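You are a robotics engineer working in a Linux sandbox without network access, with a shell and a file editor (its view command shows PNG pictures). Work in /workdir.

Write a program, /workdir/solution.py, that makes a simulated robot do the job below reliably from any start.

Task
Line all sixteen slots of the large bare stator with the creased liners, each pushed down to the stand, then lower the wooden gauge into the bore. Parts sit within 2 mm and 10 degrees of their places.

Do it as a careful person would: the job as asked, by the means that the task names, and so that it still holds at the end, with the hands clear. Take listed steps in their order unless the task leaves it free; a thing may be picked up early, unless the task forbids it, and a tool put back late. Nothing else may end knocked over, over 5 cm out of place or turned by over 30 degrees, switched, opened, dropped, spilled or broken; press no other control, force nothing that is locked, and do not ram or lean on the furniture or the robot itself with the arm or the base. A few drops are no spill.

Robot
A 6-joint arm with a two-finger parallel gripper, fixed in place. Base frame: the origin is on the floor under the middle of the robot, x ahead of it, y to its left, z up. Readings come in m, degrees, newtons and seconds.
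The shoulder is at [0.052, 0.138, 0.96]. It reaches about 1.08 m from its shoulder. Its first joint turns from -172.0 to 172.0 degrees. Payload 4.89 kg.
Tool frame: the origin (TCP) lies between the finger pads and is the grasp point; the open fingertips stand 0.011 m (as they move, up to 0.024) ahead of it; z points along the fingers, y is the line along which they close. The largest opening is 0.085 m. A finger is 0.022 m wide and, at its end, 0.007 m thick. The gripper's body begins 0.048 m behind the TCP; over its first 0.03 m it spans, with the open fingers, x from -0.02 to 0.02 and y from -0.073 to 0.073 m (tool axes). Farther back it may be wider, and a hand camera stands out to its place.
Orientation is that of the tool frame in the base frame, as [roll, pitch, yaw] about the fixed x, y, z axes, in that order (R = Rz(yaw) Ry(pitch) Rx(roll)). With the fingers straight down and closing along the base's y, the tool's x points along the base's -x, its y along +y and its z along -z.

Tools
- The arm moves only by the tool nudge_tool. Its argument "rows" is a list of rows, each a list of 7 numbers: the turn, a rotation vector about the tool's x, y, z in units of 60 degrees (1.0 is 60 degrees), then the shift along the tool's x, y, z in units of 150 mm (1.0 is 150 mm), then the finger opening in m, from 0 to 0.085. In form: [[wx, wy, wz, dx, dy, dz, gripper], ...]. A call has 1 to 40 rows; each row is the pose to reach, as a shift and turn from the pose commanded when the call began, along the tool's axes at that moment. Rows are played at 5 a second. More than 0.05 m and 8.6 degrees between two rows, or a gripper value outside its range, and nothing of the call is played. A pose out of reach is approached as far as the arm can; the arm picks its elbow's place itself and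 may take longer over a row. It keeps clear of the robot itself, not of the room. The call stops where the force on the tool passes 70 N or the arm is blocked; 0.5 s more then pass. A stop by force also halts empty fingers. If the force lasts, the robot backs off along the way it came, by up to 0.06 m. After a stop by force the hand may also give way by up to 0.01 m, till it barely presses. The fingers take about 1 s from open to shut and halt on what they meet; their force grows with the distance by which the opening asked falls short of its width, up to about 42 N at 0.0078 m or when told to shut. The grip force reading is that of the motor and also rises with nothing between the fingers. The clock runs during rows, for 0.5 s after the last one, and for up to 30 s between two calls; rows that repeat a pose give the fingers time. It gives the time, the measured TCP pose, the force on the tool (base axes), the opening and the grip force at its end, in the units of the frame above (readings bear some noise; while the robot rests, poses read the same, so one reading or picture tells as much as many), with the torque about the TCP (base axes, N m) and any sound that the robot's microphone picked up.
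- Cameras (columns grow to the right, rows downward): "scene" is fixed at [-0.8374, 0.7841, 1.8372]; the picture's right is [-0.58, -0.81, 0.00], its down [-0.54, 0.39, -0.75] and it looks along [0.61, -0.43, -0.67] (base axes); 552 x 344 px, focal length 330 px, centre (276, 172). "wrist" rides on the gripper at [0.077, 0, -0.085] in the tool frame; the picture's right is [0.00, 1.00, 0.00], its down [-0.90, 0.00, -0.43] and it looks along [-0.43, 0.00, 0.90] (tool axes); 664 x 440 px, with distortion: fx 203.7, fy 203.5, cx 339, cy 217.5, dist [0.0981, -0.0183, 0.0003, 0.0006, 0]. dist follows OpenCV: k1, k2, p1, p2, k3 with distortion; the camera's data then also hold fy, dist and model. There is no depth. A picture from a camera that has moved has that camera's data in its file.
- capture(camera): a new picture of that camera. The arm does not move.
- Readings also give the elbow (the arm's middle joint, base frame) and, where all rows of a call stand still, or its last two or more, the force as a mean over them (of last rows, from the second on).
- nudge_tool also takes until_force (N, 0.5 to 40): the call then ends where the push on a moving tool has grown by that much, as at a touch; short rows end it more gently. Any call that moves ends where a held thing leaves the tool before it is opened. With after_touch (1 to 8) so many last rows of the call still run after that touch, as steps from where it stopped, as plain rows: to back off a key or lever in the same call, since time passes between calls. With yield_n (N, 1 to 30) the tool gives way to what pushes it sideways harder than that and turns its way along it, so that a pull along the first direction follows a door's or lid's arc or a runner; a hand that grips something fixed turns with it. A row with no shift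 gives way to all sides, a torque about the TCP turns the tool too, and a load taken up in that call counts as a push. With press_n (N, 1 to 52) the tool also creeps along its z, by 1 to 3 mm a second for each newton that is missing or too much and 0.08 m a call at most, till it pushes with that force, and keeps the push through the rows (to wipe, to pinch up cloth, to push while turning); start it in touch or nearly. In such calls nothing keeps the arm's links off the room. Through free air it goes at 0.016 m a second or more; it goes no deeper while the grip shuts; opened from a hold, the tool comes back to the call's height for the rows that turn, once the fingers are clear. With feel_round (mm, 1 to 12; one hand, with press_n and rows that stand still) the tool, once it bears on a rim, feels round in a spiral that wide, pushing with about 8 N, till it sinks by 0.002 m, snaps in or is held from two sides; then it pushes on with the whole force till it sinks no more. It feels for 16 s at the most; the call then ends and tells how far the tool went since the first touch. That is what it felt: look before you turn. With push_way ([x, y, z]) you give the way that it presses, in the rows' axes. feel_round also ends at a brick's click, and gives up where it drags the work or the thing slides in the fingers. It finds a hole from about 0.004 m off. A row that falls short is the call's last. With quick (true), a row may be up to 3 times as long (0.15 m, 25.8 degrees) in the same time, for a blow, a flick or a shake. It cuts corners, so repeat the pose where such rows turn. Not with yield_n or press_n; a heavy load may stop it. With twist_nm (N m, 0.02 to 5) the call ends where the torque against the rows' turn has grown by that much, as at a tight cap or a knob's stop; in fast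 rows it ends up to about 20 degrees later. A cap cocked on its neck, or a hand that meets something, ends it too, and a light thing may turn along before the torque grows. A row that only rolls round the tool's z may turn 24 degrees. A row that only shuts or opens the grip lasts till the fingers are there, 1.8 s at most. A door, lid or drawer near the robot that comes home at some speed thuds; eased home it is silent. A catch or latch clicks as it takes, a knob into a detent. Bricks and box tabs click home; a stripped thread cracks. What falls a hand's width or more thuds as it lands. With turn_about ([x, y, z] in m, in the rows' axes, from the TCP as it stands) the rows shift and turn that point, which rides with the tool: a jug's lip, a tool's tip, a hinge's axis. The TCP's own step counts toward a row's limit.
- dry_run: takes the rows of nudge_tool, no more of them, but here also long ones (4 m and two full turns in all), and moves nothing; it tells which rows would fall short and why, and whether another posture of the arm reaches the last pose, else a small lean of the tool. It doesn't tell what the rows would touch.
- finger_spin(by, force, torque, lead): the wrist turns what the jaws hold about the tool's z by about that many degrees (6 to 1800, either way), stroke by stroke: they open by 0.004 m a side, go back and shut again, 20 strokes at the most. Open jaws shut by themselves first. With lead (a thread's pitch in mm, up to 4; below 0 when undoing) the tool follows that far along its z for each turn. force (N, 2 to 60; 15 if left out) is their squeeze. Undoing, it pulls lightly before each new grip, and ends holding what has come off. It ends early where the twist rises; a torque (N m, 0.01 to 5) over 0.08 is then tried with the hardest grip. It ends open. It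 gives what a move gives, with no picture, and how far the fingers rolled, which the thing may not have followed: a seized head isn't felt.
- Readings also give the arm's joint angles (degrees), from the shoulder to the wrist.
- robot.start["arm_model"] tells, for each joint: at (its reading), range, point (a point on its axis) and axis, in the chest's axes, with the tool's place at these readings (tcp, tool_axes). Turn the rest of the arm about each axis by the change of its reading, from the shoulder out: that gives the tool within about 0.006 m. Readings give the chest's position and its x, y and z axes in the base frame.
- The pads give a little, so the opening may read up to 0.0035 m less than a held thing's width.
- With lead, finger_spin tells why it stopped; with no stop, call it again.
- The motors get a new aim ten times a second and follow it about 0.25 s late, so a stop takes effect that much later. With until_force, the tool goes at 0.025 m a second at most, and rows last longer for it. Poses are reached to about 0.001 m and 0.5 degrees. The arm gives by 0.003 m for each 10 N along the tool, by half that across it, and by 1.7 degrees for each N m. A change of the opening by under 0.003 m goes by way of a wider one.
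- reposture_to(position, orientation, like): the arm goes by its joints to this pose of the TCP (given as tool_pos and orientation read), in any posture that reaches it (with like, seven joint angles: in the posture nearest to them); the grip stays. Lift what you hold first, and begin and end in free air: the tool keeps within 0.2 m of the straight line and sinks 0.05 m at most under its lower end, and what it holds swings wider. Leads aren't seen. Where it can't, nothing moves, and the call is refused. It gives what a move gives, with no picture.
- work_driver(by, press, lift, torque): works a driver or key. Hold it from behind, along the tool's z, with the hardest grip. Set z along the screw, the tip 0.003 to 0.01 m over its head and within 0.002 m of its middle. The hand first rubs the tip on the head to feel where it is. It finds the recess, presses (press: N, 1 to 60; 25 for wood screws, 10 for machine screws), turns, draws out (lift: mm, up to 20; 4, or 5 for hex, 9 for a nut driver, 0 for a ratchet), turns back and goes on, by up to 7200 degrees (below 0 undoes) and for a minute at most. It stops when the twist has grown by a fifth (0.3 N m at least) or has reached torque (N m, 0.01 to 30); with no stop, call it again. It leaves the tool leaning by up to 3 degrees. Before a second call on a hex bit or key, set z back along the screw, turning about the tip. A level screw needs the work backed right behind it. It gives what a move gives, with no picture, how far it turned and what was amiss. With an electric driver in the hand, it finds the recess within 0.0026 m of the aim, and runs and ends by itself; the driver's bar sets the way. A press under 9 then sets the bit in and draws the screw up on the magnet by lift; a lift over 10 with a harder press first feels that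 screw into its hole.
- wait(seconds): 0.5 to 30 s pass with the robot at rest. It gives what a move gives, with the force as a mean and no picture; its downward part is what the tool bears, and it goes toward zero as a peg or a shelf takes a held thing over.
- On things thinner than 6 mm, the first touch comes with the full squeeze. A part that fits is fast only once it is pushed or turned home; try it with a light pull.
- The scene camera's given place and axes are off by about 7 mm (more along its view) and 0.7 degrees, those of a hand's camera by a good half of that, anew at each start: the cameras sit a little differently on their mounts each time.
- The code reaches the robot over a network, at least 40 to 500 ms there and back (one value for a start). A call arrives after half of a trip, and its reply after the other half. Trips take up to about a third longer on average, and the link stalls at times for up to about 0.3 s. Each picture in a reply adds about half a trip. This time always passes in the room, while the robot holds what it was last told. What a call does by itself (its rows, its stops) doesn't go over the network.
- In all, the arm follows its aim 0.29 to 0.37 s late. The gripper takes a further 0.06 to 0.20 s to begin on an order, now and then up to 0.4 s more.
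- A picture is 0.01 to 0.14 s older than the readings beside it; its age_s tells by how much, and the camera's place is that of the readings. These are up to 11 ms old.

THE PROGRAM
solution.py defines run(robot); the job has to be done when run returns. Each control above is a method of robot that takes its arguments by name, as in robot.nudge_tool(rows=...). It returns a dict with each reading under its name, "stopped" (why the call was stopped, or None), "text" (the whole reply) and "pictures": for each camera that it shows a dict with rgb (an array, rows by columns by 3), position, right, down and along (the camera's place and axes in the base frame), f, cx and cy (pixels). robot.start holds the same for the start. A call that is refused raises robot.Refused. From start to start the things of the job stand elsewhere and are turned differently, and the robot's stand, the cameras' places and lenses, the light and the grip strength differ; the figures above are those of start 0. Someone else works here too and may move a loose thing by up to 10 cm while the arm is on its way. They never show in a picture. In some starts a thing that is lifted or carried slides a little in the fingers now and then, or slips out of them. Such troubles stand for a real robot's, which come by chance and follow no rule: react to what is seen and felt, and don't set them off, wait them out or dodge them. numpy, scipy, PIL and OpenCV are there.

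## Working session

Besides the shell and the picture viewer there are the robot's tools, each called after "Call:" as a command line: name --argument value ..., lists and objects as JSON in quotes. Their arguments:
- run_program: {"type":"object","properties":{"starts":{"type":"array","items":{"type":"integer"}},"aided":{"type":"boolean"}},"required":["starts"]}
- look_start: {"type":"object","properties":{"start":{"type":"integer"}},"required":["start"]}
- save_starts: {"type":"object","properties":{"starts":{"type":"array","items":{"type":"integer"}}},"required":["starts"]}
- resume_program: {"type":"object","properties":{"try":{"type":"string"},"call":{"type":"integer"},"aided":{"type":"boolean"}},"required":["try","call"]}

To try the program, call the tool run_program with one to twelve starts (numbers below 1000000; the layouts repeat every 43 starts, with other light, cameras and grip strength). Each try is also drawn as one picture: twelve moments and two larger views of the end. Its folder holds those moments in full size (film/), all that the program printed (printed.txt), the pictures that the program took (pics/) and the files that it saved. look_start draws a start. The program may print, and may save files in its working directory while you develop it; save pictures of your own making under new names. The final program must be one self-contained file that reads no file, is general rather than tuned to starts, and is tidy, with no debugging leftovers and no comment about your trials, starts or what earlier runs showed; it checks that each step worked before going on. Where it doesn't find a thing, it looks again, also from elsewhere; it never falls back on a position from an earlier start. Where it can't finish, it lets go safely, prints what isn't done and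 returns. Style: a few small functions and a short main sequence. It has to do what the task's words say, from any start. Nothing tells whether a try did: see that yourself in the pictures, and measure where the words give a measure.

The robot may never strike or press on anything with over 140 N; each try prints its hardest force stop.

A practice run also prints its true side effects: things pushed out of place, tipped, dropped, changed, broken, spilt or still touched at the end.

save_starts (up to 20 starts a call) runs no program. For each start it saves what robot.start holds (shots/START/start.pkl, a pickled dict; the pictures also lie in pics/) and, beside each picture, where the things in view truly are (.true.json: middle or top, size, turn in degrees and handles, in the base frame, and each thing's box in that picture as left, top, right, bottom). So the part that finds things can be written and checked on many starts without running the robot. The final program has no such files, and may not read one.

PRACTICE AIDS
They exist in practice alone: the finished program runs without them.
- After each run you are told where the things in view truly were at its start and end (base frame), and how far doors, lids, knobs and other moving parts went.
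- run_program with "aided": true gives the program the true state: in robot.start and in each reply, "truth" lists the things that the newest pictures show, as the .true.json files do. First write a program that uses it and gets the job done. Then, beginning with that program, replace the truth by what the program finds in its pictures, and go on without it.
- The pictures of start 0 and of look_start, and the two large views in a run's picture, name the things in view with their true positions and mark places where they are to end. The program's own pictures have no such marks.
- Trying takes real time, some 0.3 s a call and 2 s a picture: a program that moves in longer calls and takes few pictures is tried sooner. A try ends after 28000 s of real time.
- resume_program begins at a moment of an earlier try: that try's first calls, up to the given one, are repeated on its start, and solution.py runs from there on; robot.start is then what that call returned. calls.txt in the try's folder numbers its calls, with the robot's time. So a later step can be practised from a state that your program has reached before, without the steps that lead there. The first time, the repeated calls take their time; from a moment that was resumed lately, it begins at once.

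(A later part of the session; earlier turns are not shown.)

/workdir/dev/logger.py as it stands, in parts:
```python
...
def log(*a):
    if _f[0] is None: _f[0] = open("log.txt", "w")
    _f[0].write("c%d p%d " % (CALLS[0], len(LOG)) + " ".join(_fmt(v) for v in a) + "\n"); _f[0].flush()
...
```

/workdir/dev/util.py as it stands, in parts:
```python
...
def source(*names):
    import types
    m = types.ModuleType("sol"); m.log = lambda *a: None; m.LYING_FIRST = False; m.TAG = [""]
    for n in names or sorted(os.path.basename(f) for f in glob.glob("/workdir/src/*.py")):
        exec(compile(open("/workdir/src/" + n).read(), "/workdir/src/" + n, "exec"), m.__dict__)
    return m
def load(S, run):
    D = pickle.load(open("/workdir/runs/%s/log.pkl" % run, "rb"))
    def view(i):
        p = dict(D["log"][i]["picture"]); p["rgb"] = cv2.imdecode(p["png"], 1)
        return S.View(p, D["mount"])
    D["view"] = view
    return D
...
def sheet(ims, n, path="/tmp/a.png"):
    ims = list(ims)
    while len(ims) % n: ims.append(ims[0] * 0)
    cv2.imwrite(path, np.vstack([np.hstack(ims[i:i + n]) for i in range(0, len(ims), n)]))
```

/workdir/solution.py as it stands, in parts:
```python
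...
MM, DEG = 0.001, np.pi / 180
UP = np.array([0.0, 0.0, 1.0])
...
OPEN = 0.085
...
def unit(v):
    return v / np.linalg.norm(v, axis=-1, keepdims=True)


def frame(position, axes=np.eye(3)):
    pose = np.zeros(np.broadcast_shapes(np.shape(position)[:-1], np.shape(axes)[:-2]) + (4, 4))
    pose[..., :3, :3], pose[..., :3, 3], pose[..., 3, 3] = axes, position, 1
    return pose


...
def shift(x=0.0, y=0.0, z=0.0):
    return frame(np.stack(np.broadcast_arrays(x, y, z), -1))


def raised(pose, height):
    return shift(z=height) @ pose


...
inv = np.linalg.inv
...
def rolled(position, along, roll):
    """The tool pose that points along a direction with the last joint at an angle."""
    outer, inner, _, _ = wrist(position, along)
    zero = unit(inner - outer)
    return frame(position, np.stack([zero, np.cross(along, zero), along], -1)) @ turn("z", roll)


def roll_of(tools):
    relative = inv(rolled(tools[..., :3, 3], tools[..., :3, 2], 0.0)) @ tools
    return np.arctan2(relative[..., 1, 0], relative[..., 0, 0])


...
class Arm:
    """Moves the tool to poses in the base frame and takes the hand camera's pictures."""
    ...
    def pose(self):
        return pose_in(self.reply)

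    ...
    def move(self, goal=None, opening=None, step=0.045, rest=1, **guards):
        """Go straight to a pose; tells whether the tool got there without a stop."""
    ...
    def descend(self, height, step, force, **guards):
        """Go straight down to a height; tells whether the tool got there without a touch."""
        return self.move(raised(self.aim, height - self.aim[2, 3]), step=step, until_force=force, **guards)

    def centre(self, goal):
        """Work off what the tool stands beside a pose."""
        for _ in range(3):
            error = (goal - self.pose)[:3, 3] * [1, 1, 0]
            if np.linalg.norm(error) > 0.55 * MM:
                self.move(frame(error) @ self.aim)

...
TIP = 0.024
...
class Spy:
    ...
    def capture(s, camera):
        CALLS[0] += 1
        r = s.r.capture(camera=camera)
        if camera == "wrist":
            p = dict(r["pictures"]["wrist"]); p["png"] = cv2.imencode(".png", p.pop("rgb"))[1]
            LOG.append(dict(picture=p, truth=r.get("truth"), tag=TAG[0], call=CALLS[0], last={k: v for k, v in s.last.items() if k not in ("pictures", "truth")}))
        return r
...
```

View /workdir/runs/020_start46/film.png

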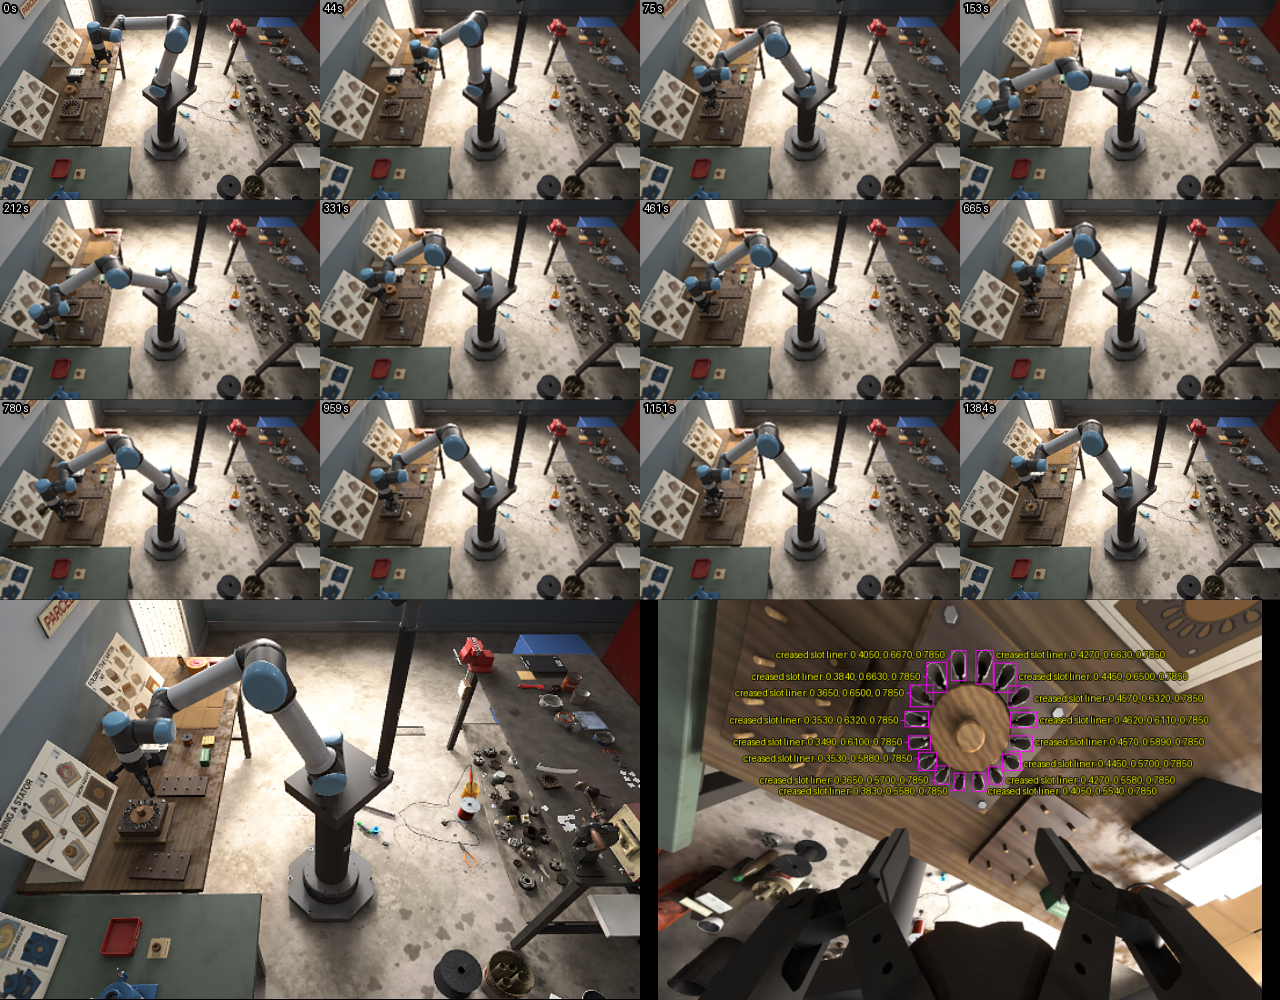

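```bash
cd /workdir/dev && cat > g1.py <<'EOF'
from util import *
S=source()
ims=[]
for r,i in (('020_start46',211),('020_start65',122),('020_start77',263),('020_start51',336)):
    D=load(S,r); v=D['view'](i)
    print(r,[t for t in D['log'][i]['truth'] if 'gauge' in t['name']], D['log'][i]['last']['contact_force'],D['log'][i]['last']['wrist_torque'],D['log'][i]['last']['gripper_width'],D['log'][i]['last']['gripper_force'])
    ims.append(cv2.resize(v.rgb[110:400,190:490,::-1],None,fx=2,fy=2,interpolation=cv2.INTER_CUBIC))
sheet(ims,2)
EOF
python3 g1.py; sed -n 750,790p ../runs/020_start46/calls.txt | cut -c1-260
```

```text
020_start46 [{'name': 'wooden bore gauge', 'centre': [0.405, 0.612, 0.857], 'size': [0.087, 0.087, 0.074], 'yaw': 147.0, 'tilt': 0, 'foot_top_z': [0.819, 0.894]}] [-0.2, 0.1, -1.9] [-0.02, -0.01, 0.01] 0.0275 33.7
020_start65 [{'name': 'wooden bore gauge', 'centre': [0.369, 0.647, 0.857], 'size': [0.087, 0.087, 0.074], 'yaw': -27.0, 'tilt': 0, 'foot_top_z': [0.82, 0.894]}] [0.0, 0.3, -1.2] [-0.02, 0.01, 0.0] 0.0275 24.8
020_start77 [{'name': 'wooden bore gauge', 'centre': [0.299, 0.716, 0.857], 'size': [0.087, 0.087, 0.074], 'yaw': -38.0, 'tilt': 0, 'foot_top_z': [0.82, 0.895]}] [0.3, -0.1, -2.0] [-0.01, 0.02, 0.02] 0.0275 26.3
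020_start51 [{'name': 'wooden bore gauge', 'centre': [0.369, 0.715, 0.859], 'size': [0.087, 0.087, 0.074], 'yaw': 62.0, 'tilt': 0, 'foot_top_z': [0.822, 0.896]}] [0.4, 0.1, -1.6] [0.01, 0.03, -0.02] 0.0281 21.8
750 1200.2 s nudge_tool
751 1200.3 s capture
752 1205.5 s nudge_tool
753 1208.5 s nudge_tool
754 1210.9 s nudge_tool
755 1212.6 s nudge_tool
756 1214.7 s nudge_tool
757 1215.9 s nudge_tool
758 1216.0 s capture
759 1218.0 s nudge_tool
760 1220.3 s nudge_tool
761 1221.6 s nudge_tool
762 1222.8 s nudge_tool
763 1224.2 s nudge_tool
764 1225.4 s nudge_tool
765 1226.8 s nudge_tool
766 1228.0 s nudge_tool
767 1229.4 s nudge_tool
768 1230.6 s nudge_tool
769 1232.0 s nudge_tool
770 1233.2 s nudge_tool
771 1234.8 s nudge_tool
772 1236.4 s nudge_tool
773 1238.7 s nudge_tool
774 1240.0 s nudge_tool
775 1241.3 s nudge_tool
776 1242.6 s nudge_tool
777 1243.9 s nudge_tool
778 1245.2 s nudge_tool
779 1246.5 s nudge_tool
780 1247.8 s nudge_tool
781 1249.1 s nudge_tool
782 1250.6 s nudge_tool
783 1251.8 s nudge_tool
784 1253.5 s nudge_tool
785 1254.9 s nudge_tool
786 1257.2 s nudge_tool
787 1258.6 s nudge_tool
788 1259.8 s nudge_tool
789 1261.2 s nudge_tool
790 1262.4 s nudge_tool
```

View /tmp/a.png

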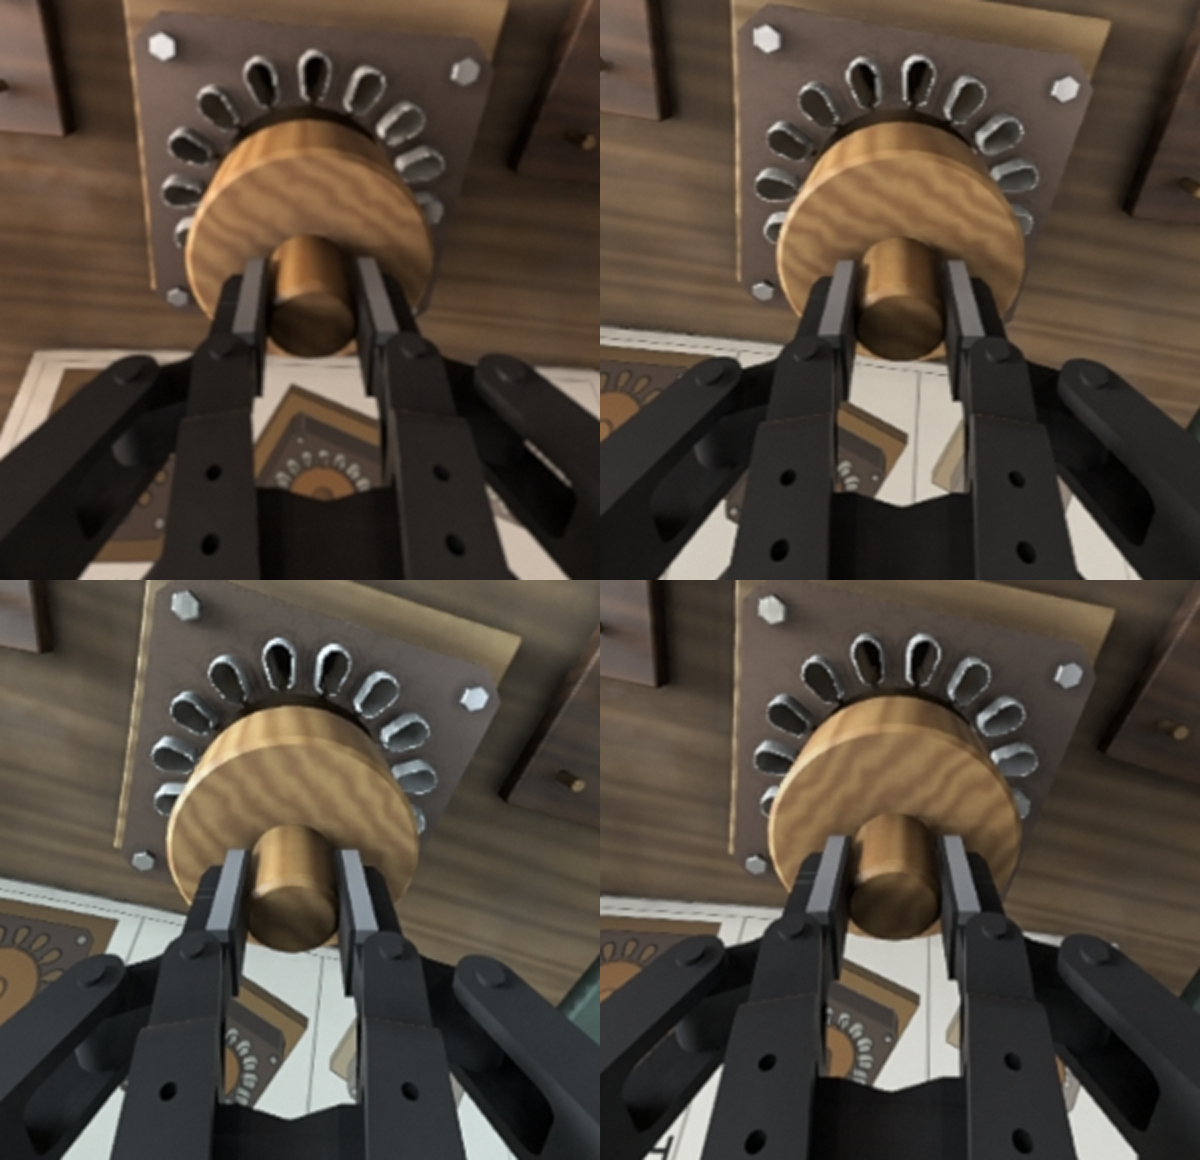

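```bash
cd /workdir && cat dev/k21.py dev/exp3.py | head -60; python3 - <<'EOF'
import pickle,numpy as np
D=pickle.load(open('/workdir/runs/020_start46/log.pkl','rb'))
np.set_printoptions(precision=5,suppress=True)
print(D['stator'],D['mount']); print(D['log'][211]['last'])
EOF
```

```text
STATOR_POSE=np.array([[0.7072382130197772, -0.7069753249191882, 0.0, 0.40535479456953094], [0.7069753249191885, 0.7072382130197773, 0.0, 0.7518140233306403], [0.0, 0.0, 1.0, 0.8006566376640295], [0.0, 0.0, 0.0, 1.0]])
MOUNT=np.array([0.004482417906667958, 0.0007023529881205675, -0.000993248838947946, 0.003472196375296203, -0.0018186189674809295, 0.0012121824455184843])
def held_truth(robot, arm):
    r = robot.capture(camera="wrist"); tool = arm.pose
    t = min((t for t in r["truth"] if "liner" in t["name"]), key=lambda t: np.linalg.norm(np.array(t["centre"]) - apply(tool, np.array([[0, 0, 0.035]]))[0]))
    return (apply(inv(tool), np.array([t["centre"]]))[0] * 1000).round(1), round((t["yaw"] - np.degrees(np.arctan2(tool[1, 0], tool[0, 0])) + 180) % 360 - 180, 1), t["tilt"]
def run(robot):
    np.set_printoptions(precision=1, suppress=True, linewidth=200)
    arm = Arm(robot); arm.opening = 0.0
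    slots = STATOR_POSE @ SEATED
    grip = frame(np.array([0.9, 0.1, 34.2]) * MM) @ DOWN @ turn("z", 74 * DEG)
    slot = slots[np.linalg.norm(slots[:, :2, 3] - (arm.pose @ grip)[:2, 3], axis=1).argmin()]
    mouth = raised(slot, STACK_HEIGHT) @ shift(-0.3 * MM, 0.5 * MM)
    def foot(): return ((inv(mouth) @ arm.pose @ grip @ [0, 0, -HALF_LENGTH, 1])[:3] + [0, 0, HALF_LENGTH]) * 1000
    for spin in (0, 3, -3, 5, -5, 7, -7, 10, -10, 14, -14):
        tool = mouth @ turn("z", spin * DEG) @ inv(grip)
        arm.move(raised(tool, 0.004), step=5 * MM); arm.centre(tool)
        out = []
        for depth, step, force in ((10, 1.2, 4), (14, 1.2, 9), (14, 1.2, 16)):
            ok = arm.descend(tool[2, 3] - depth * MM, step * MM, force, yield_n=1)
            out += [foot(), round(np.degrees(np.arctan2(*(inv(tool) @ arm.pose)[1::-1, 0])), 1), arm.reply["wrist_torque"][2]]
            if ok: break
        arm.move(raised(arm.aim, tool[2, 3] + 0.01 - arm.aim[2, 3]), step=5 * MM)
        t = held_truth(robot, arm)
        print(spin, *out, "|", *t)
        grip = frame(grip[:3, 3]) @ DOWN @ turn("z", t[1] * DEG)
[[ 0.70667 -0.70754  0.       0.40492]
 [ 0.70754  0.70667  0.       0.61037]
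 [ 0.       0.       1.       0.80079]
 [ 0.       0.       0.       1.     ]] [-0.00405  0.00021 -0.00791 -0.00438  0.00399  0.0012 ]
{'stopped': None, 'text': "clock: 1215.9\ntool_pos: [0.4053, 0.612, 0.8942]\norientation: [179.9, -0.1, -130.3]\ncontact_force: [-0.2, 0.1, -1.9]\nwrist_torque: [-0.02, -0.01, 0.01]\ngripper_width: 0.0275\ngripper_force: 33.7\njoint angles: [49.5, 34.3, 0.0, 82.2, 116.4, 89.9, -0.1]\nelbow: [0.2094, 0.1883, 1.3132]\njoints allow a turn about the tool's z of: [170.0, -170.0]\nchest position: [-0.0001, -0.0001, 0.96]\nchest axes: [[1.0, 0.0, 0.0], [0.0, 1.0, 0.0], [0.0, 0.0, 1.0]]", 'clock': 1215.9, 'tool_pos': [0.4053, 0.612, 0.8942], 'orientation': [179.9, -0.1, -130.3], 'contact_force': [-0.2, 0.1, -1.9], 'wrist_torque': [-0.02, -0.01, 0.01], 'gripper_width': 0.0275, 'gripper_force': 33.7, 'joint angles': [49.5, 34.3, 0.0, 82.2, 116.4, 89.9, -0.1], 'elbow': [0.2094, 0.1883, 1.3132], "joints allow a turn about the tool's z of": [170.0, -170.0], 'chest position': [-0.0001, -0.0001, 0.96], 'chest axes': [[1.0, 0.0, 0.0], [0.0, 1.0, 0.0], [0.0, 0.0, 1.0]]}
```

```bash
cd /workdir && python3 - <<'EOF'
import pickle,numpy as np
D=pickle.load(open('/workdir/runs/020_start46/log.pkl','rb'))
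open('dev/k46.py','w').write("STATOR_POSE=np.array(%r)\nMOUNT=np.array(%r)\n"%(D['stator'].tolist(),D['mount'].tolist()))
EOF
cat > dev/exp4.py <<'EOF'
def gtruth(robot):
    r = robot.capture(camera="wrist")
    return [(t["centre"], t["tilt"], t["foot_top_z"]) for t in r["truth"] if "gauge" in t["name"]]
def run(robot):
    np.set_printoptions(precision=2, suppress=True, linewidth=200)
    arm = Arm(robot); arm.opening = 0.0
    c = STATOR_POSE[:3, 3]
    tool = rolled(c + 0.0745 * UP, -UP, 0.0)
    def rep(tag):
        print(tag, (arm.pose - tool)[:3, 3] * 1000, Rotation.from_matrix((arm.pose @ inv(tool))[:3, :3]).as_rotvec(degrees=True), "F", arm.reply["contact_force"], "T", arm.reply["wrist_torque"], arm.reply["stopped"] and arm.reply["stopped"][:40])
    for dx, dy in ((0, 0), (0, 0), (1, 0), (-1, 0), (0, 1), (0, -1)):
        t = shift(dx * MM, dy * MM) @ tool
        arm.move(raised(t, 0.004), step=4 * MM); arm.centre(t); rep("hover %d %d" % (dx, dy))
        for force in (3, 3, 3):
            ok = arm.descend(tool[2, 3] - 0.012, 1.2 * MM, force); rep("   down")
            if ok: break
        print("   ", gtruth(robot))
        arm.move(raised(arm.aim, tool[2, 3] + 0.008 - arm.aim[2, 3]), step=5 * MM)
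EOF
cat src/*.py dev/k46.py dev/exp4.py > solution.py; echo 'def log(*a): pass' >> solution.py
```

```text
(no output)
```

Call:
resume_program --try "020_start46" --call 758 --aided true

```text
start 46: the program ran to its end; ended at 1278 s after 40 calls; force stops 0; side effects: ln gauge is still touched; picture: runs/021_start46/film.png
truly, at the start (base frame, m): creased slot liner middle [0.206, 0.501, 0.765], turned -26.0 degrees; creased slot liner middle [0.313, 0.468, 0.765], turned 17.0 degrees; creased slot liner middle [0.14, 0.563, 0.765], turned 133.0 degrees; creased slot liner middle [0.173, 0.672, 0.779], turned -112.0 degrees; creased slot liner middle [0.336, 0.802, 0.765], turned 57.0 degrees; creased slot liner middle [0.265, 0.502, 0.765], turned 139.0 degrees; creased slot liner middle [0.207, 0.651, 0.779], turned 57.0 degrees; creased slot liner middle [0.264, 0.806, 0.765], turned -42.0 degrees; creased slot liner middle [0.295, 0.523, 0.765], turned 11.0 degrees; creased slot liner middle [0.545, 0.338, 0.765], turned 13.0 degrees; creased slot liner middle [0.511, 0.552, 0.765], turned -173.0 degrees; creased slot liner middle [0.493, 0.308, 0.765], turned -26.0 degrees; creased slot liner middle [0.261, 0.437, 0.765], turned -99.0 degrees; creased slot liner middle [0.266, 0.559, 0.765], turned 2.0 degrees; creased slot liner middle [0.63, 0.446, 0.765], turned -153.0 degrees; creased slot liner middle [0.38, 0.298, 0.765], turned -116.0 degrees
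truly, at the end (base frame, m): creased slot liner middle [0.405, 0.554, 0.785], turned -90.0 degrees; creased slot liner middle [0.427, 0.558, 0.785], turned -68.0 degrees; creased slot liner middle [0.445, 0.57, 0.785], turned -45.0 degrees; creased slot liner middle [0.349, 0.61, 0.785], turned 180.0 degrees; creased slot liner middle [0.353, 0.632, 0.785], turned 157.0 degrees; creased slot liner middle [0.457, 0.589, 0.785], turned -22.0 degrees; creased slot liner middle [0.353, 0.588, 0.785], turned -157.0 degrees; creased slot liner middle [0.383, 0.558, 0.785], turned -113.0 degrees; creased slot liner middle [0.365, 0.65, 0.785], turned 137.0 degrees; creased slot liner middle [0.365, 0.57, 0.785], turned -134.0 degrees; wooden bore gauge middle [0.405, 0.609, 0.845], turned 147.0 degrees; large bare stator middle [0.405, 0.61, 0.772], turned -45.0 degrees; liner rack middle [0.208, 0.672, 0.755], turned -49.0 degrees; liner rack middle [0.465, 0.409, 0.755], turned -45.0 degrees; leaflet middle [0.562, 0.81, 0.873], turned -43.0 degrees; address label middle [0.695, 0.377, 0.815], turned -45.0 degrees
.6, 0.1, -2.4] T [-0.01, 0.02, -0.01] None
   down [ 0.38 -1.07 -2.09] [-0.21 -0.09 -0.21] F [0.5, 0.5, -1.0] T [-0.02, 0.0, 0.0] stopped in row 9: the force on the tool 
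   down [ 0.18 -0.47 -2.69] [-0.21 -0.09 -0.21] F [-0.2, 0.9, -1.3] T [0.02, 0.02, -0.03] stopped in row 4: the force on the tool 
   down [  0.48  -0.47 -11.89] [-0.21 -0.09 -0.21] F [0.2, -0.3, -2.7] T [0.03, 0.04, -0.01] None
    [([0.405, 0.61, 0.826], 0, [0.789, 0.863])]
hover 0 0 [-0.42  0.33  4.31] [-0.21 -0.09 -0.21] F [-0.4, 0.7, -1.8] T [-0.02, -0.04, -0.02] None
   down [ -0.52   0.13 -11.69] [-0.27 -0.16 -0.21] F [1.2, -0.5, -1.5] T [-0.02, -0.05, 0.02] None
    [([0.404, 0.61, 0.826], 0, [0.789, 0.863])]
hover 1 0 [1.38 0.03 3.61] [-0.01  0.14  0.29] F [-0.5, -0.5, -1.6] T [0.04, -0.01, 0.0] None
   down [ 1.18  0.13 -2.19] [-0.01  0.14  0.29] F [0.0, -0.3, -2.0] T [0.0, -0.02, -0.02] stopped in row 9: the force on the tool 
   down [ 0.98  0.13 -2.59] [0.05 0.22 0.29] F [0.0, -0.6, -1.0] T [0.0, 0.04, 0.04] stopped in row 3: the force on the tool 
   down [  0.48  -0.77 -12.29] [0.13 0.15 0.29] F [-0.4, 0.1, -2.8] T [0.03, 0.0, -0.04] None
    [([0.405, 0.61, 0.825], 0, [0.788, 0.863])]
hover -1 0 [-1.12  0.53  4.11] [ 0.07  0.08 -0.21] F [0.1, -0.3, -1.7] T [0.01, -0.01, -0.02] None
   down [-1.12  0.23 -1.89] [-0.01  0.14 -0.21] F [0.2, 0.0, -2.3] T [0.02, -0.07, -0.02] stopped in row 10: the force on the tool
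   down [-0.92  0.23 -2.19] [-0.01  0.14 -0.21] F [0.9, 0.1, -2.3] T [-0.02, 0.0, 0.02] stopped in row 3: the force on the tool 
   down [-0.72  0.23 -2.39] [ 0.07  0.08 -0.21] F [-0.8, -0.7, -1.6] T [0.03, 0.01, 0.03] stopped in row 4: the force on the tool 
    [([0.404, 0.611, 0.835], 0, [0.798, 0.873])]
hover 0 1 [0.48 1.23 3.71] [-0.34 -0.24  0.29] F [0.0, 0.2, -1.9] T [-0.01, -0.01, 0.01] None
   down [-0.12  1.63 -1.99] [-0.34 -0.24  0.29] F [0.2, 0.3, -1.8] T [0.0, 0.03, 0.01] stopped in row 9: the force on the tool 
   down [-0.02  1.43 -2.29] [-0.34 -0.24  0.29] F [1.1, -0.7, -1.5] T [0.03, 0.0, -0.04] stopped in row 4: the force on the tool 
   down [-0.02  1.43 -2.29] [-0.27 -0.16  0.29] F [-0.1, -0.5, -1.6] T [-0.02, 0.05, 0.0] stopped in row 3: the force on the tool 
    [([0.405, 0.611, 0.835], 0, [0.798, 0.873])]
hover 0 -1 [-0.12 -1.57  4.51] [ 0.07  0.08 -0.21] F [0.5, -0.9, -1.4] T [0.03, 0.01, -0.02] None
   down [  0.48  -0.77 -11.79] [ 0.13  0.15 -0.21] F [0.7, 0.2, -1.3] T [0.05, 0.02, 0.02] None
    [([0.405, 0.61, 0.826], 0, [0.788, 0.863])]
```

```bash
cd /workdir && cat > dev/exp4.py <<'EOF'
def gtruth(robot):
    r = robot.capture(camera="wrist")
    return [(t["centre"], t["tilt"], t["foot_top_z"]) for t in r["truth"] if "gauge" in t["name"]]
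def run(robot):
    np.set_printoptions(precision=1, suppress=True, linewidth=200)
    arm = Arm(robot); arm.opening = 0.0
    c = STATOR_POSE[:3, 3]
    tool = rolled(c + 0.0745 * UP, -UP, 0.0)
    def rep(tag):
        print(tag, (arm.pose - tool)[:3, 3] * 1000, Rotation.from_matrix((arm.pose @ inv(tool))[:3, :3]).as_rotvec(degrees=True), "F", arm.reply["contact_force"], arm.reply["stopped"] and arm.reply["stopped"][:200], arm.reply["clock"])
    for dx, dy in ((-1.2, 0), (0, 1.5), (2, 1), (-2.5, -1), (0, -3)):
        t = shift(dx * MM, dy * MM) @ tool
        arm.move(raised(t, 0.004), step=4 * MM); arm.centre(t)
        arm.descend(tool[2, 3] - 0.012, 1.2 * MM, 3); rep("down %.1f %.1f" % (dx, dy))
        arm.move(rest=4, press_n=8, feel_round=4); rep("  feel")
        if dx == -1.2: print(arm.reply["text"][:500])
        print("   ", gtruth(robot))
        arm.move(raised(arm.aim, tool[2, 3] + 0.008 - arm.aim[2, 3]), step=5 * MM)
EOF
cat src/*.py dev/k46.py dev/exp4.py > solution.py; echo 'def log(*a): pass' >> solution.py
```

```text
(no output)
```

Call:
resume_program --try "020_start46" --call 758 --aided true

```text
start 46: the program ran to its end; ended at 1303 s after 32 calls; force stops 0; side effects: ln gauge is still touched; picture: runs/022_start46/film.png
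truly, at the start (base frame, m): creased slot liner middle [0.206, 0.501, 0.765], turned -26.0 degrees; creased slot liner middle [0.313, 0.468, 0.765], turned 17.0 degrees; creased slot liner middle [0.14, 0.563, 0.765], turned 133.0 degrees; creased slot liner middle [0.173, 0.672, 0.779], turned -112.0 degrees; creased slot liner middle [0.336, 0.802, 0.765], turned 57.0 degrees; creased slot liner middle [0.265, 0.502, 0.765], turned 139.0 degrees; creased slot liner middle [0.207, 0.651, 0.779], turned 57.0 degrees; creased slot liner middle [0.264, 0.806, 0.765], turned -42.0 degrees; creased slot liner middle [0.295, 0.523, 0.765], turned 11.0 degrees; creased slot liner middle [0.545, 0.338, 0.765], turned 13.0 degrees; creased slot liner middle [0.511, 0.552, 0.765], turned -173.0 degrees; creased slot liner middle [0.493, 0.308, 0.765], turned -26.0 degrees; creased slot liner middle [0.261, 0.437, 0.765], turned -99.0 degrees; creased slot liner middle [0.266, 0.559, 0.765], turned 2.0 degrees; creased slot liner middle [0.63, 0.446, 0.765], turned -153.0 degrees; creased slot liner middle [0.38, 0.298, 0.765], turned -116.0 degrees
truly, at the end (base frame, m): creased slot liner middle [0.405, 0.553, 0.785], turned -90.0 degrees; creased slot liner middle [0.427, 0.558, 0.785], turned -68.0 degrees; creased slot liner middle [0.445, 0.57, 0.785], turned -45.0 degrees; creased slot liner middle [0.349, 0.61, 0.785], turned 180.0 degrees; creased slot liner middle [0.353, 0.632, 0.785], turned 157.0 degrees; creased slot liner middle [0.457, 0.589, 0.785], turned -22.0 degrees; creased slot liner middle [0.353, 0.588, 0.785], turned -157.0 degrees; creased slot liner middle [0.384, 0.558, 0.785], turned -111.0 degrees; creased slot liner middle [0.365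, 0.65, 0.785], turned 137.0 degrees; creased slot liner middle [0.365, 0.57, 0.785], turned -134.0 degrees; wooden bore gauge middle [0.406, 0.611, 0.846], turned 154.0 degrees; large bare stator middle [0.405, 0.61, 0.772], turned -45.0 degrees; liner rack middle [0.208, 0.672, 0.755], turned -49.0 degrees; liner rack middle [0.465, 0.409, 0.755], turned -45.0 degrees; leaflet middle [0.562, 0.81, 0.873], turned -43.0 degrees; address label middle [0.695, 0.377, 0.815], turned -45.0 degrees
ies on the row's line, as far along as the tool got 1223.7
  feel [  1.    1.  -41.2] [-1.3  0.9 -2.7] F [-2.8, -1.2, 4.7] None 1243.1
clock: 1243.1
tool_pos: [0.4059, 0.6114, 0.8341]
orientation: [-179.8, -1.6, -133.2]
contact_force: [-2.8, -1.2, 4.7]
mean force: [-0.17, 0.66, 4.99]
wrist_torque: [-0.08, 0.05, -0.03]
gripper_width: 0.0269
gripper_force: 34.2
joint angles: [49.5, 38.9, 0.0, 83.9, 121.2, 90.1, 2.8]
elbow: [0.23, 0.2073, 1.2931]
joints allow a turn about the tool's z of: [170.0, -170.0]
the tool went since the first touch: [0.0008, 0.0011, -0.0006]
chest position: [-0.0002, -0.0002, 0.96]
chest axes: [[1.0, 0.0, 
    [([0.406, 0.611, 0.797], 0, [0.76, 0.834])]
down 0.0 1.5 [-0.   1.3 -2.7] [-0.1 -0.3 -0.1] F [-0.4, -1.1, -2.3] stopped in row 8: the force on the tool changed by as much as was asked; the commanded pose now lies on the row's line, as far along as the tool got 1249.8
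  feel [  0.4   0.7 -41.2] [ 0.1 -0.2  0.4] F [1.1, -0.9, 1.3] stopped in row 5: it sank and bears again, or is held from two sides; the commanded pose is now the measured one 1255.2
    [([0.405, 0.611, 0.797], 0, [0.76, 0.834])]
down 2.0 1.0 [ 2.1  0.5 -2.4] [ 0.  -0.1 -0.1] F [-0.2, 0.4, -1.6] stopped in row 9: the force on the tool changed by as much as was asked; the commanded pose now lies on the row's line, as far along as the tool got 1264.9
  feel [  0.5  -0.7 -41.2] [-0.2  0.1  0.3] F [-0.1, -0.2, 0.8] stopped in row 5: it sank and bears again, or is held from two sides; the commanded pose is now the measured one 1270.0
    [([0.405, 0.61, 0.797], 0, [0.76, 0.834])]
down -2.5 -1.0 [-2.1 -0.9 -2.1] [-0.2  0.1  0.3] F [0.0, -0.6, -1.5] stopped in row 8: the force on the tool changed by as much as was asked; the commanded pose now lies on the row's line, as far along as the tool got 1277.0
  feel [  1.   -0.1 -41.6] [ 0.8 -0.9  0.3] F [0.4, 0.7, 0.6] stopped in row 5: it sank and bears again, or is held from two sides; the commanded pose is now the measured one 1281.6
    [([0.406, 0.61, 0.797], 0, [0.76, 0.834])]
down 0.0 -3.0 [-0.2 -2.9 -1.6] [ 0.2 -0.2  0.3] F [0.6, 0.9, -1.2] stopped in row 9: the force on the tool changed by as much as was asked; the commanded pose now lies on the row's line, as far along as the tool got 1292.5
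  feel [  0.4   0.3 -41.4] [-0.2  0.1 -0.1] F [0.7, 0.4, 0.5] stopped in row 5: it sank and bears again, or is held from two sides; the commanded pose is now the measured one 1299.3
    [([0.405, 0.611, 0.797], 0, [0.76, 0.834])]
```

```bash
cd /workdir && cat $(ls -d runs/0*_start46 | tail -1)/printed.txt
```

```text
down -1.2 0.0 [-0.  -0.5 -7.7] [-0.1 -0.2 -0.2] F [0.4, 0.7, -2.2] stopped in row 13: the force on the tool changed by as much as was asked; the commanded pose now lies on the row's line, as far along as the tool got 1223.7
  feel [  1.    1.  -41.2] [-1.3  0.9 -2.7] F [-2.8, -1.2, 4.7] None 1243.1
clock: 1243.1
tool_pos: [0.4059, 0.6114, 0.8341]
orientation: [-179.8, -1.6, -133.2]
contact_force: [-2.8, -1.2, 4.7]
mean force: [-0.17, 0.66, 4.99]
wrist_torque: [-0.08, 0.05, -0.03]
gripper_width: 0.0269
gripper_force: 34.2
joint angles: [49.5, 38.9, 0.0, 83.9, 121.2, 90.1, 2.8]
elbow: [0.23, 0.2073, 1.2931]
joints allow a turn about the tool's z of: [170.0, -170.0]
the tool went since the first touch: [0.0008, 0.0011, -0.0006]
chest position: [-0.0002, -0.0002, 0.96]
chest axes: [[1.0, 0.0, 
    [([0.406, 0.611, 0.797], 0, [0.76, 0.834])]
down 0.0 1.5 [-0.   1.3 -2.7] [-0.1 -0.3 -0.1] F [-0.4, -1.1, -2.3] stopped in row 8: the force on the tool changed by as much as was asked; the commanded pose now lies on the row's line, as far along as the tool got 1249.8
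  feel [  0.4   0.7 -41.2] [ 0.1 -0.2  0.4] F [1.1, -0.9, 1.3] stopped in row 5: it sank and bears again, or is held from two sides; the commanded pose is now the measured one 1255.2
    [([0.405, 0.611, 0.797], 0, [0.76, 0.834])]
down 2.0 1.0 [ 2.1  0.5 -2.4] [ 0.  -0.1 -0.1] F [-0.2, 0.4, -1.6] stopped in row 9: the force on the tool changed by as much as was asked; the commanded pose now lies on the row's line, as far along as the tool got 1264.9
  feel [  0.5  -0.7 -41.2] [-0.2  0.1  0.3] F [-0.1, -0.2, 0.8] stopped in row 5: it sank and bears again, or is held from two sides; the commanded pose is now the measured one 1270.0
    [([0.405, 0.61, 0.797], 0, [0.76, 0.834])]
down -2.5 -1.0 [-2.1 -0.9 -2.1] [-0.2  0.1  0.3] F [0.0, -0.6, -1.5] stopped in row 8: the force on the tool changed by as much as was asked; the commanded pose now lies on the row's line, as far along as the tool got 1277.0
  feel [  1.   -0.1 -41.6] [ 0.8 -0.9  0.3] F [0.4, 0.7, 0.6] stopped in row 5: it sank and bears again, or is held from two sides; the commanded pose is now the measured one 1281.6
    [([0.406, 0.61, 0.797], 0, [0.76, 0.834])]
down 0.0 -3.0 [-0.2 -2.9 -1.6] [ 0.2 -0.2  0.3] F [0.6, 0.9, -1.2] stopped in row 9: the force on the tool changed by as much as was asked; the commanded pose now lies on the row's line, as far along as the tool got 1292.5
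  feel [  0.4   0.3 -41.4] [-0.2  0.1 -0.1] F [0.7, 0.4, 0.5] stopped in row 5: it sank and bears again, or is held from two sides; the commanded pose is now the measured one 1299.3
    [([0.405, 0.611, 0.797], 0, [0.76, 0.834])]
```

```bash
cd /workdir && python3 dev/stat.py 018_start2 | head -1; grep -n "SURVEY\|LOST" runs/018_start2/log.txt; cd dev; python3 sim3.py 018_start2 1 m
```

```text
018_start2  [S15+0] iP si i i i i i i i i i sis3is4ii i ^Ltp sii<c485 p107: 2 slots are still empty> [S2+14]<c578 p152: 2 slots are still empty> [S2+14]<c671 p197: 2 slots are still empty> [S2+14]<c764 p242: 2 slots are still empty> [S1+14]<c857 p287: 2 slots are still empty> (c861 p287 cpu 170)
8:c114 p56 SURVEY 15 0
155:c485 p107 LOST 2 slots are still empty
159:c578 p152 SURVEY 2 14
160:c578 p152 LOST 2 slots are still empty
163:c671 p197 SURVEY 2 14
164:c671 p197 LOST 2 slots are still empty
170:c764 p242 SURVEY 2 14
171:c764 p242 LOST 2 slots are still empty
175:c857 p287 SURVEY 1 14
176:c857 p287 LOST 2 slots are still empty
<[319. 823. 748.] z[ 0.91  0.42 -0.02] x[ 0.39 -0.83  0.4 ]> <[-10. 111. -53.] z[ 0.94 -0.35 -0.02] x[-0.31 -0.86  0.4 ]>
0 []
0 []
 .  .  .  .  .  .  .  .  .  .  .  .  .  .  .  .  . 22 22 20 20 62 64 64 62
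 .  .  .  .  .  .  .  .  .  .  .  .  .  .  .  . 18 22 22 22 22 62 62 28 28
 .  .  .  .  .  .  .  .  .  .  .  .  .  .  .  . 12 22 22 22 22 62 62 30 30
 .  .  .  .  .  .  .  .  .  .  .  .  .  .  .  . 10 20 22 22 26 62 62 60 60
 .  .  .  .  .  .  .  .  .  .  .  .  .  .  .  8 10 20 20 20 22 62 62 62 60
 .  .  .  .  .  .  .  .  .  .  .  .  .  . 18 18 18 20 22 22 22 60 62 60 60
 .  .  .  .  .  .  .  .  .  .  .  .  .  . 16 16 16 20 22 22 28 60 62 62 62
12 12 10 12 12 12 10  .  .  .  .  .  .  .  .  . 16 20 22 22 30 62 62 62 64
16 16 16 14 16 16 14  8  .  .  .  .  .  .  .  . 10 22 22 26 26 60 64 64 66
16 16 16 16 16 16 16 10  .  .  .  .  .  .  .  . 10 22 22 20 22 62 64 64 66
16 16 16 16 16 16 16 14 12 10  .  .  .  .  .  8  8 20 22 22 26 62 64 64 64
18 32 30 16 18 18 16 14 10  .  .  .  .  .  8  8  8 20 22 24 24 64 64 66 66
18 30 28 18 18 18 16 14  .  .  .  .  .  .  8  .  8 20 22 22 60 64 64 66 66
18 18 18 18 18 18 16 14  8  .  .  .  .  8  8  . 10 20 24 24 24 64 64 66 66
18 18 18 18 18 16 16 14  8  8  8  .  .  8  8  .  8 22 24 24 24 64 64 66 66
18 18 18 18 18 16 16 12  8  8  8  8  8  8  8  8  8 22 22 22 22 62 64 66 66
18 18 18 18 18 16 16 12  8  .  .  .  .  .  .  .  8 22 22 24 24 62 64 66 68
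<[589. 608. 749.] z[1.   0.07 0.02] x[-0.01  0.47 -0.88]> <[  28. -231.  -52.] z[ 0.75 -0.66  0.02] x[ 0.33  0.34 -0.88]>
0 []
0 []
46 46 74 76 76 74 74 74 48 46 46 46 46 46 46 44  .  .  .  .  .  .  .  .  .
46 74 76 76 76 74 76 74 74 46 46 46 46 46 46 44 42  .  .  .  .  .  .  .  .
46 46 76 76 76 76 74 74 46 46 46 44 46 46 44 44  .  .  .  .  .  .  .  .  .
46 46 46 46 74 74 48 46 46 46 46 46 46 46 44 44 10  .  .  .  .  .  .  .  .
46 46 46 46 46 46 46 46 46 46 46 46 46 46 44 40  .  .  .  8  .  .  .  .  .
46 46 46 46 46 46 46 46 46 46 46 46 46 44 20 20  .  .  .  8  8  .  .  .  .
46 46 46 46 46 46 46 46 46 46 46 44 36 40 40 22  8  8 10 10  .  .  .  .  .
46 46 46 46 46 46 46 46 46 46 44 44 22 22 36 10 10 10 10  .  .  .  .  .  .
 . 44 44 44 44 44 44 38 30 14 22 42 44 10 10 10 10 10  8  .  .  .  .  .  .
 .  .  .  .  .  .  8  8 14 14 14  .  . 10 10 10  8  8  .  .  .  .  .  .  .
 .  .  .  .  .  .  .  .  .  .  .  .  .  . 10  8  .  .  .  .  .  .  .  .  .
 8 10  8  8  .  .  .  8  .  . 12 10 10 10  8  .  .  .  .  .  .  .  .  .  .
12 14 12 14 12 12 14 12 10 14 14 12 12 10 10  8  .  .  .  .  .  .  .  .  .
14 16 16 16 16 16 16 14 16 14 16 14 14 14 14 10  .  .  .  .  .  .  .  .  .
16 16 16 16 16 16 16 16 16 16 16 16 16 16 14 10  .  .  .  .  .  .  .  .  .
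16 16 16 16 16 16 18 18 16 16 16 16 16 16 14  8  .  .  .  .  .  .  .  .  .
18 16 16 16 18 18 18 18 18 30 26 20 18 16 14 10  .  .  .  .  .  .  .  .  .
```

View /tmp/a.png

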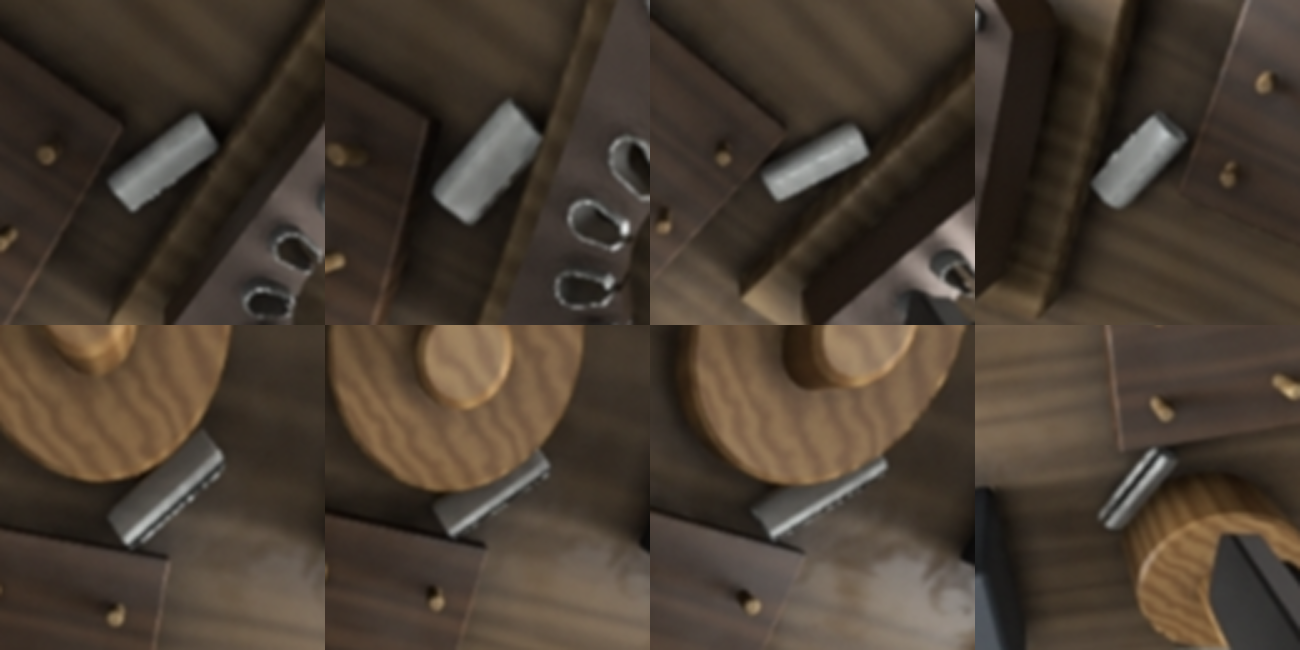

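```bash
cd /workdir && python3 - <<'EOF'
import pickle,numpy as np
D=pickle.load(open('/workdir/runs/018_start2/log.pkl','rb'))
open('dev/k2.py','w').write("STATOR_POSE=np.array(%r)\nMOUNT=np.array(%r)\n"%(D['stator'].tolist(),D['mount'].tolist()))
EOF
cat > dev/exp5.py <<'EOF'
def ltruth(robot, p):
    r = robot.capture(camera="wrist")
    t = min((t for t in r["truth"] if "liner" in t["name"] and "rack" not in t["name"]), key=lambda t: np.linalg.norm(np.array(t["centre"]) - p))
    return t["centre"], t["yaw"], t["tilt"]
def run(robot):
    np.set_printoptions(precision=1, suppress=True, linewidth=200)
    arm = Arm(robot)
    def rep(tag):
        print(tag, arm.pose[:3, 3] * 1000, "F", arm.reply["contact_force"], arm.reply["stopped"] and arm.reply["stopped"][:60], arm.reply["clock"])
    for c, ax, ways in (([0.319, 0.823, 0.748], [0.91, 0.42, 0], [(0.05, 0), (0, 0.03)]), ([0.589, 0.608, 0.749], [1, 0.07, 0], [(0.02, -0.04), (-0.02, -0.02)])):
        c, ax = np.array(c), unit(np.array(ax))
        tool = min((frame(c + TIP * UP, np.c_[s * ax, np.cross(-UP, s * ax), -UP]) for s in (1, -1)), key=lambda t: abs(roll_of(t)))
        arm.move(raised(arm.aim, 0.92 - arm.aim[2, 3]), OPEN); arm.move(raised(tool, 0.92 - tool[2, 3])); print(ltruth(robot, c))
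        arm.move(raised(tool, 0.03), 0.0, rest=3)
        arm.descend(tool[2, 3], 2 * MM, 2); rep("touch")
        for way in ways:
            d = STATOR_POSE[:3, :2] @ way
            arm.move(frame(d) @ arm.aim, step=3 * MM, press_n=3); rep("drag %s" % (d * 1000))
            c = c + d
            print("   ", ltruth(robot, c))
        arm.move(raised(arm.pose, 0.06), step=0.01); arm.move(opening=OPEN); print("  end", ltruth(robot, c))
EOF
cat src/*.py dev/k2.py dev/exp5.py > solution.py; echo 'def log(*a): pass' >> solution.py
```

```text
(no output)
```

Call:
resume_program --try "018_start2" --call 578 --aided true

```text
start 2: the program ran to its end; ended at 1164 s after 24 calls; force stops 0; side effects: none; picture: runs/023_start2/film.png
truly, at the start (base frame, m): creased slot liner middle [0.213, 0.658, 0.765], turned 55.0 degrees; creased slot liner middle [0.154, 0.696, 0.765], turned -168.0 degrees; creased slot liner middle [0.297, 0.631, 0.765], turned 92.0 degrees; creased slot liner middle [0.26, 0.779, 0.765], turned 36.0 degrees; creased slot liner middle [0.251, 0.739, 0.765], turned -171.0 degrees; creased slot liner middle [0.25, 0.917, 0.765], turned -26.0 degrees; creased slot liner middle [0.319, 0.822, 0.746], turned 114.0 degrees; creased slot liner middle [0.336, 0.944, 0.765], turned 152.0 degrees; creased slot liner middle [0.606, 0.569, 0.765], turned -151.0 degrees; creased slot liner middle [0.347, 0.598, 0.765], turned 180.0 degrees; creased slot liner middle [0.341, 0.534, 0.75], turned -129.0 degrees; creased slot liner middle [0.304, 0.891, 0.765], turned -37.0 degrees; creased slot liner middle [0.589, 0.607, 0.749], turned 94.0 degrees; creased slot liner middle [0.433, 0.395, 0.765], turned -170.0 degrees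; creased slot liner middle [0.25, 0.587, 0.765], turned -76.0 degrees; creased slot liner middle [0.582, 0.526, 0.765], turned 143.0 degrees
truly, at the end (base frame, m): creased slot liner middle [0.339, 0.838, 0.747], turned 119.0 degrees; creased slot liner middle [0.591, 0.601, 0.746], turned 81.0 degrees; wooden bore gauge middle [0.597, 0.657, 0.777], turned 138.0 degrees; address label middle [0.698, 0.508, 0.815], turned -39.0 degrees; label feeder middle [0.714, 0.528, 0.777], turned -39.0 degrees; liner rack middle [0.473, 0.553, 0.755], turned -45.0 degrees; small copper wire spool middle [0.674, 0.384, 0.76], turned 135.0 degrees; boxed capacitor middle [0.529, 0.395, 0.758], turned -41.0 degrees; boxed bearing middle [0.61, 0.32, 0.75], turned -41.0 degrees; large bare stator middle [0.405, 0.752, 0.772], turned -45.0 degrees; brown carton left top flap middle [0.861, 0.331, 0.748], turned to 0.0 degrees (shut 90.0, open 0.0); leaflet middle [0.581, 0.922, 0.873], turned -42.0 degrees; brown carton left wall middle [0.801, 0.271, 0.748], turned to 2.0 degrees (shut 90.0, open 0.0); brown carton front top flap middle [0.885, 0.312, 0.742], turned to 0.0 degrees (shut 90.0, open 0.0); brown carton left bottom flap middle [0.741, 0.211, 0.748], turned to 0.0 degrees (shut 90.0, open 0.0); brown carton middle [0.822, 0.25, 0.742], turned -45.0 degrees
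truly, parts that move: brown carton left top flap turns from 90 (shut) to 0 (open) degrees: 0 at the start, 0 to 0 on the way, 0 at the end; brown carton left wall turns from 90 (shut) to 0 (open) degrees: 2 at the start, 2 to 2 on the way, 2 at the end; brown carton front top flap turns from 90 (shut) to 0 (open) degrees: 0 at the start, 0 to 0 on the way, 0 at the end; brown carton left bottom flap turns from 90 (shut) to 0 (open) degrees: 0 at the start, 0 to 0 on the way, 0 at the end
([0.319, 0.822, 0.746], 114.0, 90)
touch [320.3 823.4 777.3] F [0.4, 0.4, -0.7] stopped in row 16: the force on the tool changed by as much  1122.5
drag [35.3 35.4  0. ] [355.7 858.6 776.5] F [-0.6, 1.2, 0.3] None 1127.2
    ([0.339, 0.839, 0.748], 117.0, 90)
drag [-21.3  21.2   0. ] [335.  879.4 763.9] F [1.5, -1.9, 3.4] None 1131.3
    ([0.339, 0.838, 0.747], 119.0, 90)
  end ([0.339, 0.838, 0.747], 119.0, 90)
([0.589, 0.607, 0.749], 94.0, 90)
touch [588.4 608.5 807.3] F [1.2, -0.4, 0.0] stopped in row 3: the force on the tool changed by as much a 1148.2
drag [ 42.5 -14.1   0. ] [630.8 593.5 786.6] F [-0.1, -0.9, -0.3] None 1152.6
    ([0.591, 0.601, 0.746], 81.0, 90)
drag [  0.1 -28.3   0. ] [628.8 569.7 786.8] F [-5.6, 10.9, 6.4] None 1156.5
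    ([0.591, 0.601, 0.746], 81.0, 90)
  end ([0.591, 0.601, 0.746], 81.0, 90)
```

```bash
cd /workdir && cat $(ls -d runs/0*_start2 | tail -1)/printed.txt
```

```text
([0.319, 0.822, 0.746], 114.0, 90)
touch [320.3 823.4 777.3] F [0.4, 0.4, -0.7] stopped in row 16: the force on the tool changed by as much  1122.5
drag [35.3 35.4  0. ] [355.7 858.6 776.5] F [-0.6, 1.2, 0.3] None 1127.2
    ([0.339, 0.839, 0.748], 117.0, 90)
drag [-21.3  21.2   0. ] [335.  879.4 763.9] F [1.5, -1.9, 3.4] None 1131.3
    ([0.339, 0.838, 0.747], 119.0, 90)
  end ([0.339, 0.838, 0.747], 119.0, 90)
([0.589, 0.607, 0.749], 94.0, 90)
touch [588.4 608.5 807.3] F [1.2, -0.4, 0.0] stopped in row 3: the force on the tool changed by as much a 1148.2
drag [ 42.5 -14.1   0. ] [630.8 593.5 786.6] F [-0.1, -0.9, -0.3] None 1152.6
    ([0.591, 0.601, 0.746], 81.0, 90)
drag [  0.1 -28.3   0. ] [628.8 569.7 786.8] F [-5.6, 10.9, 6.4] None 1156.5
    ([0.591, 0.601, 0.746], 81.0, 90)
  end ([0.591, 0.601, 0.746], 81.0, 90)
```

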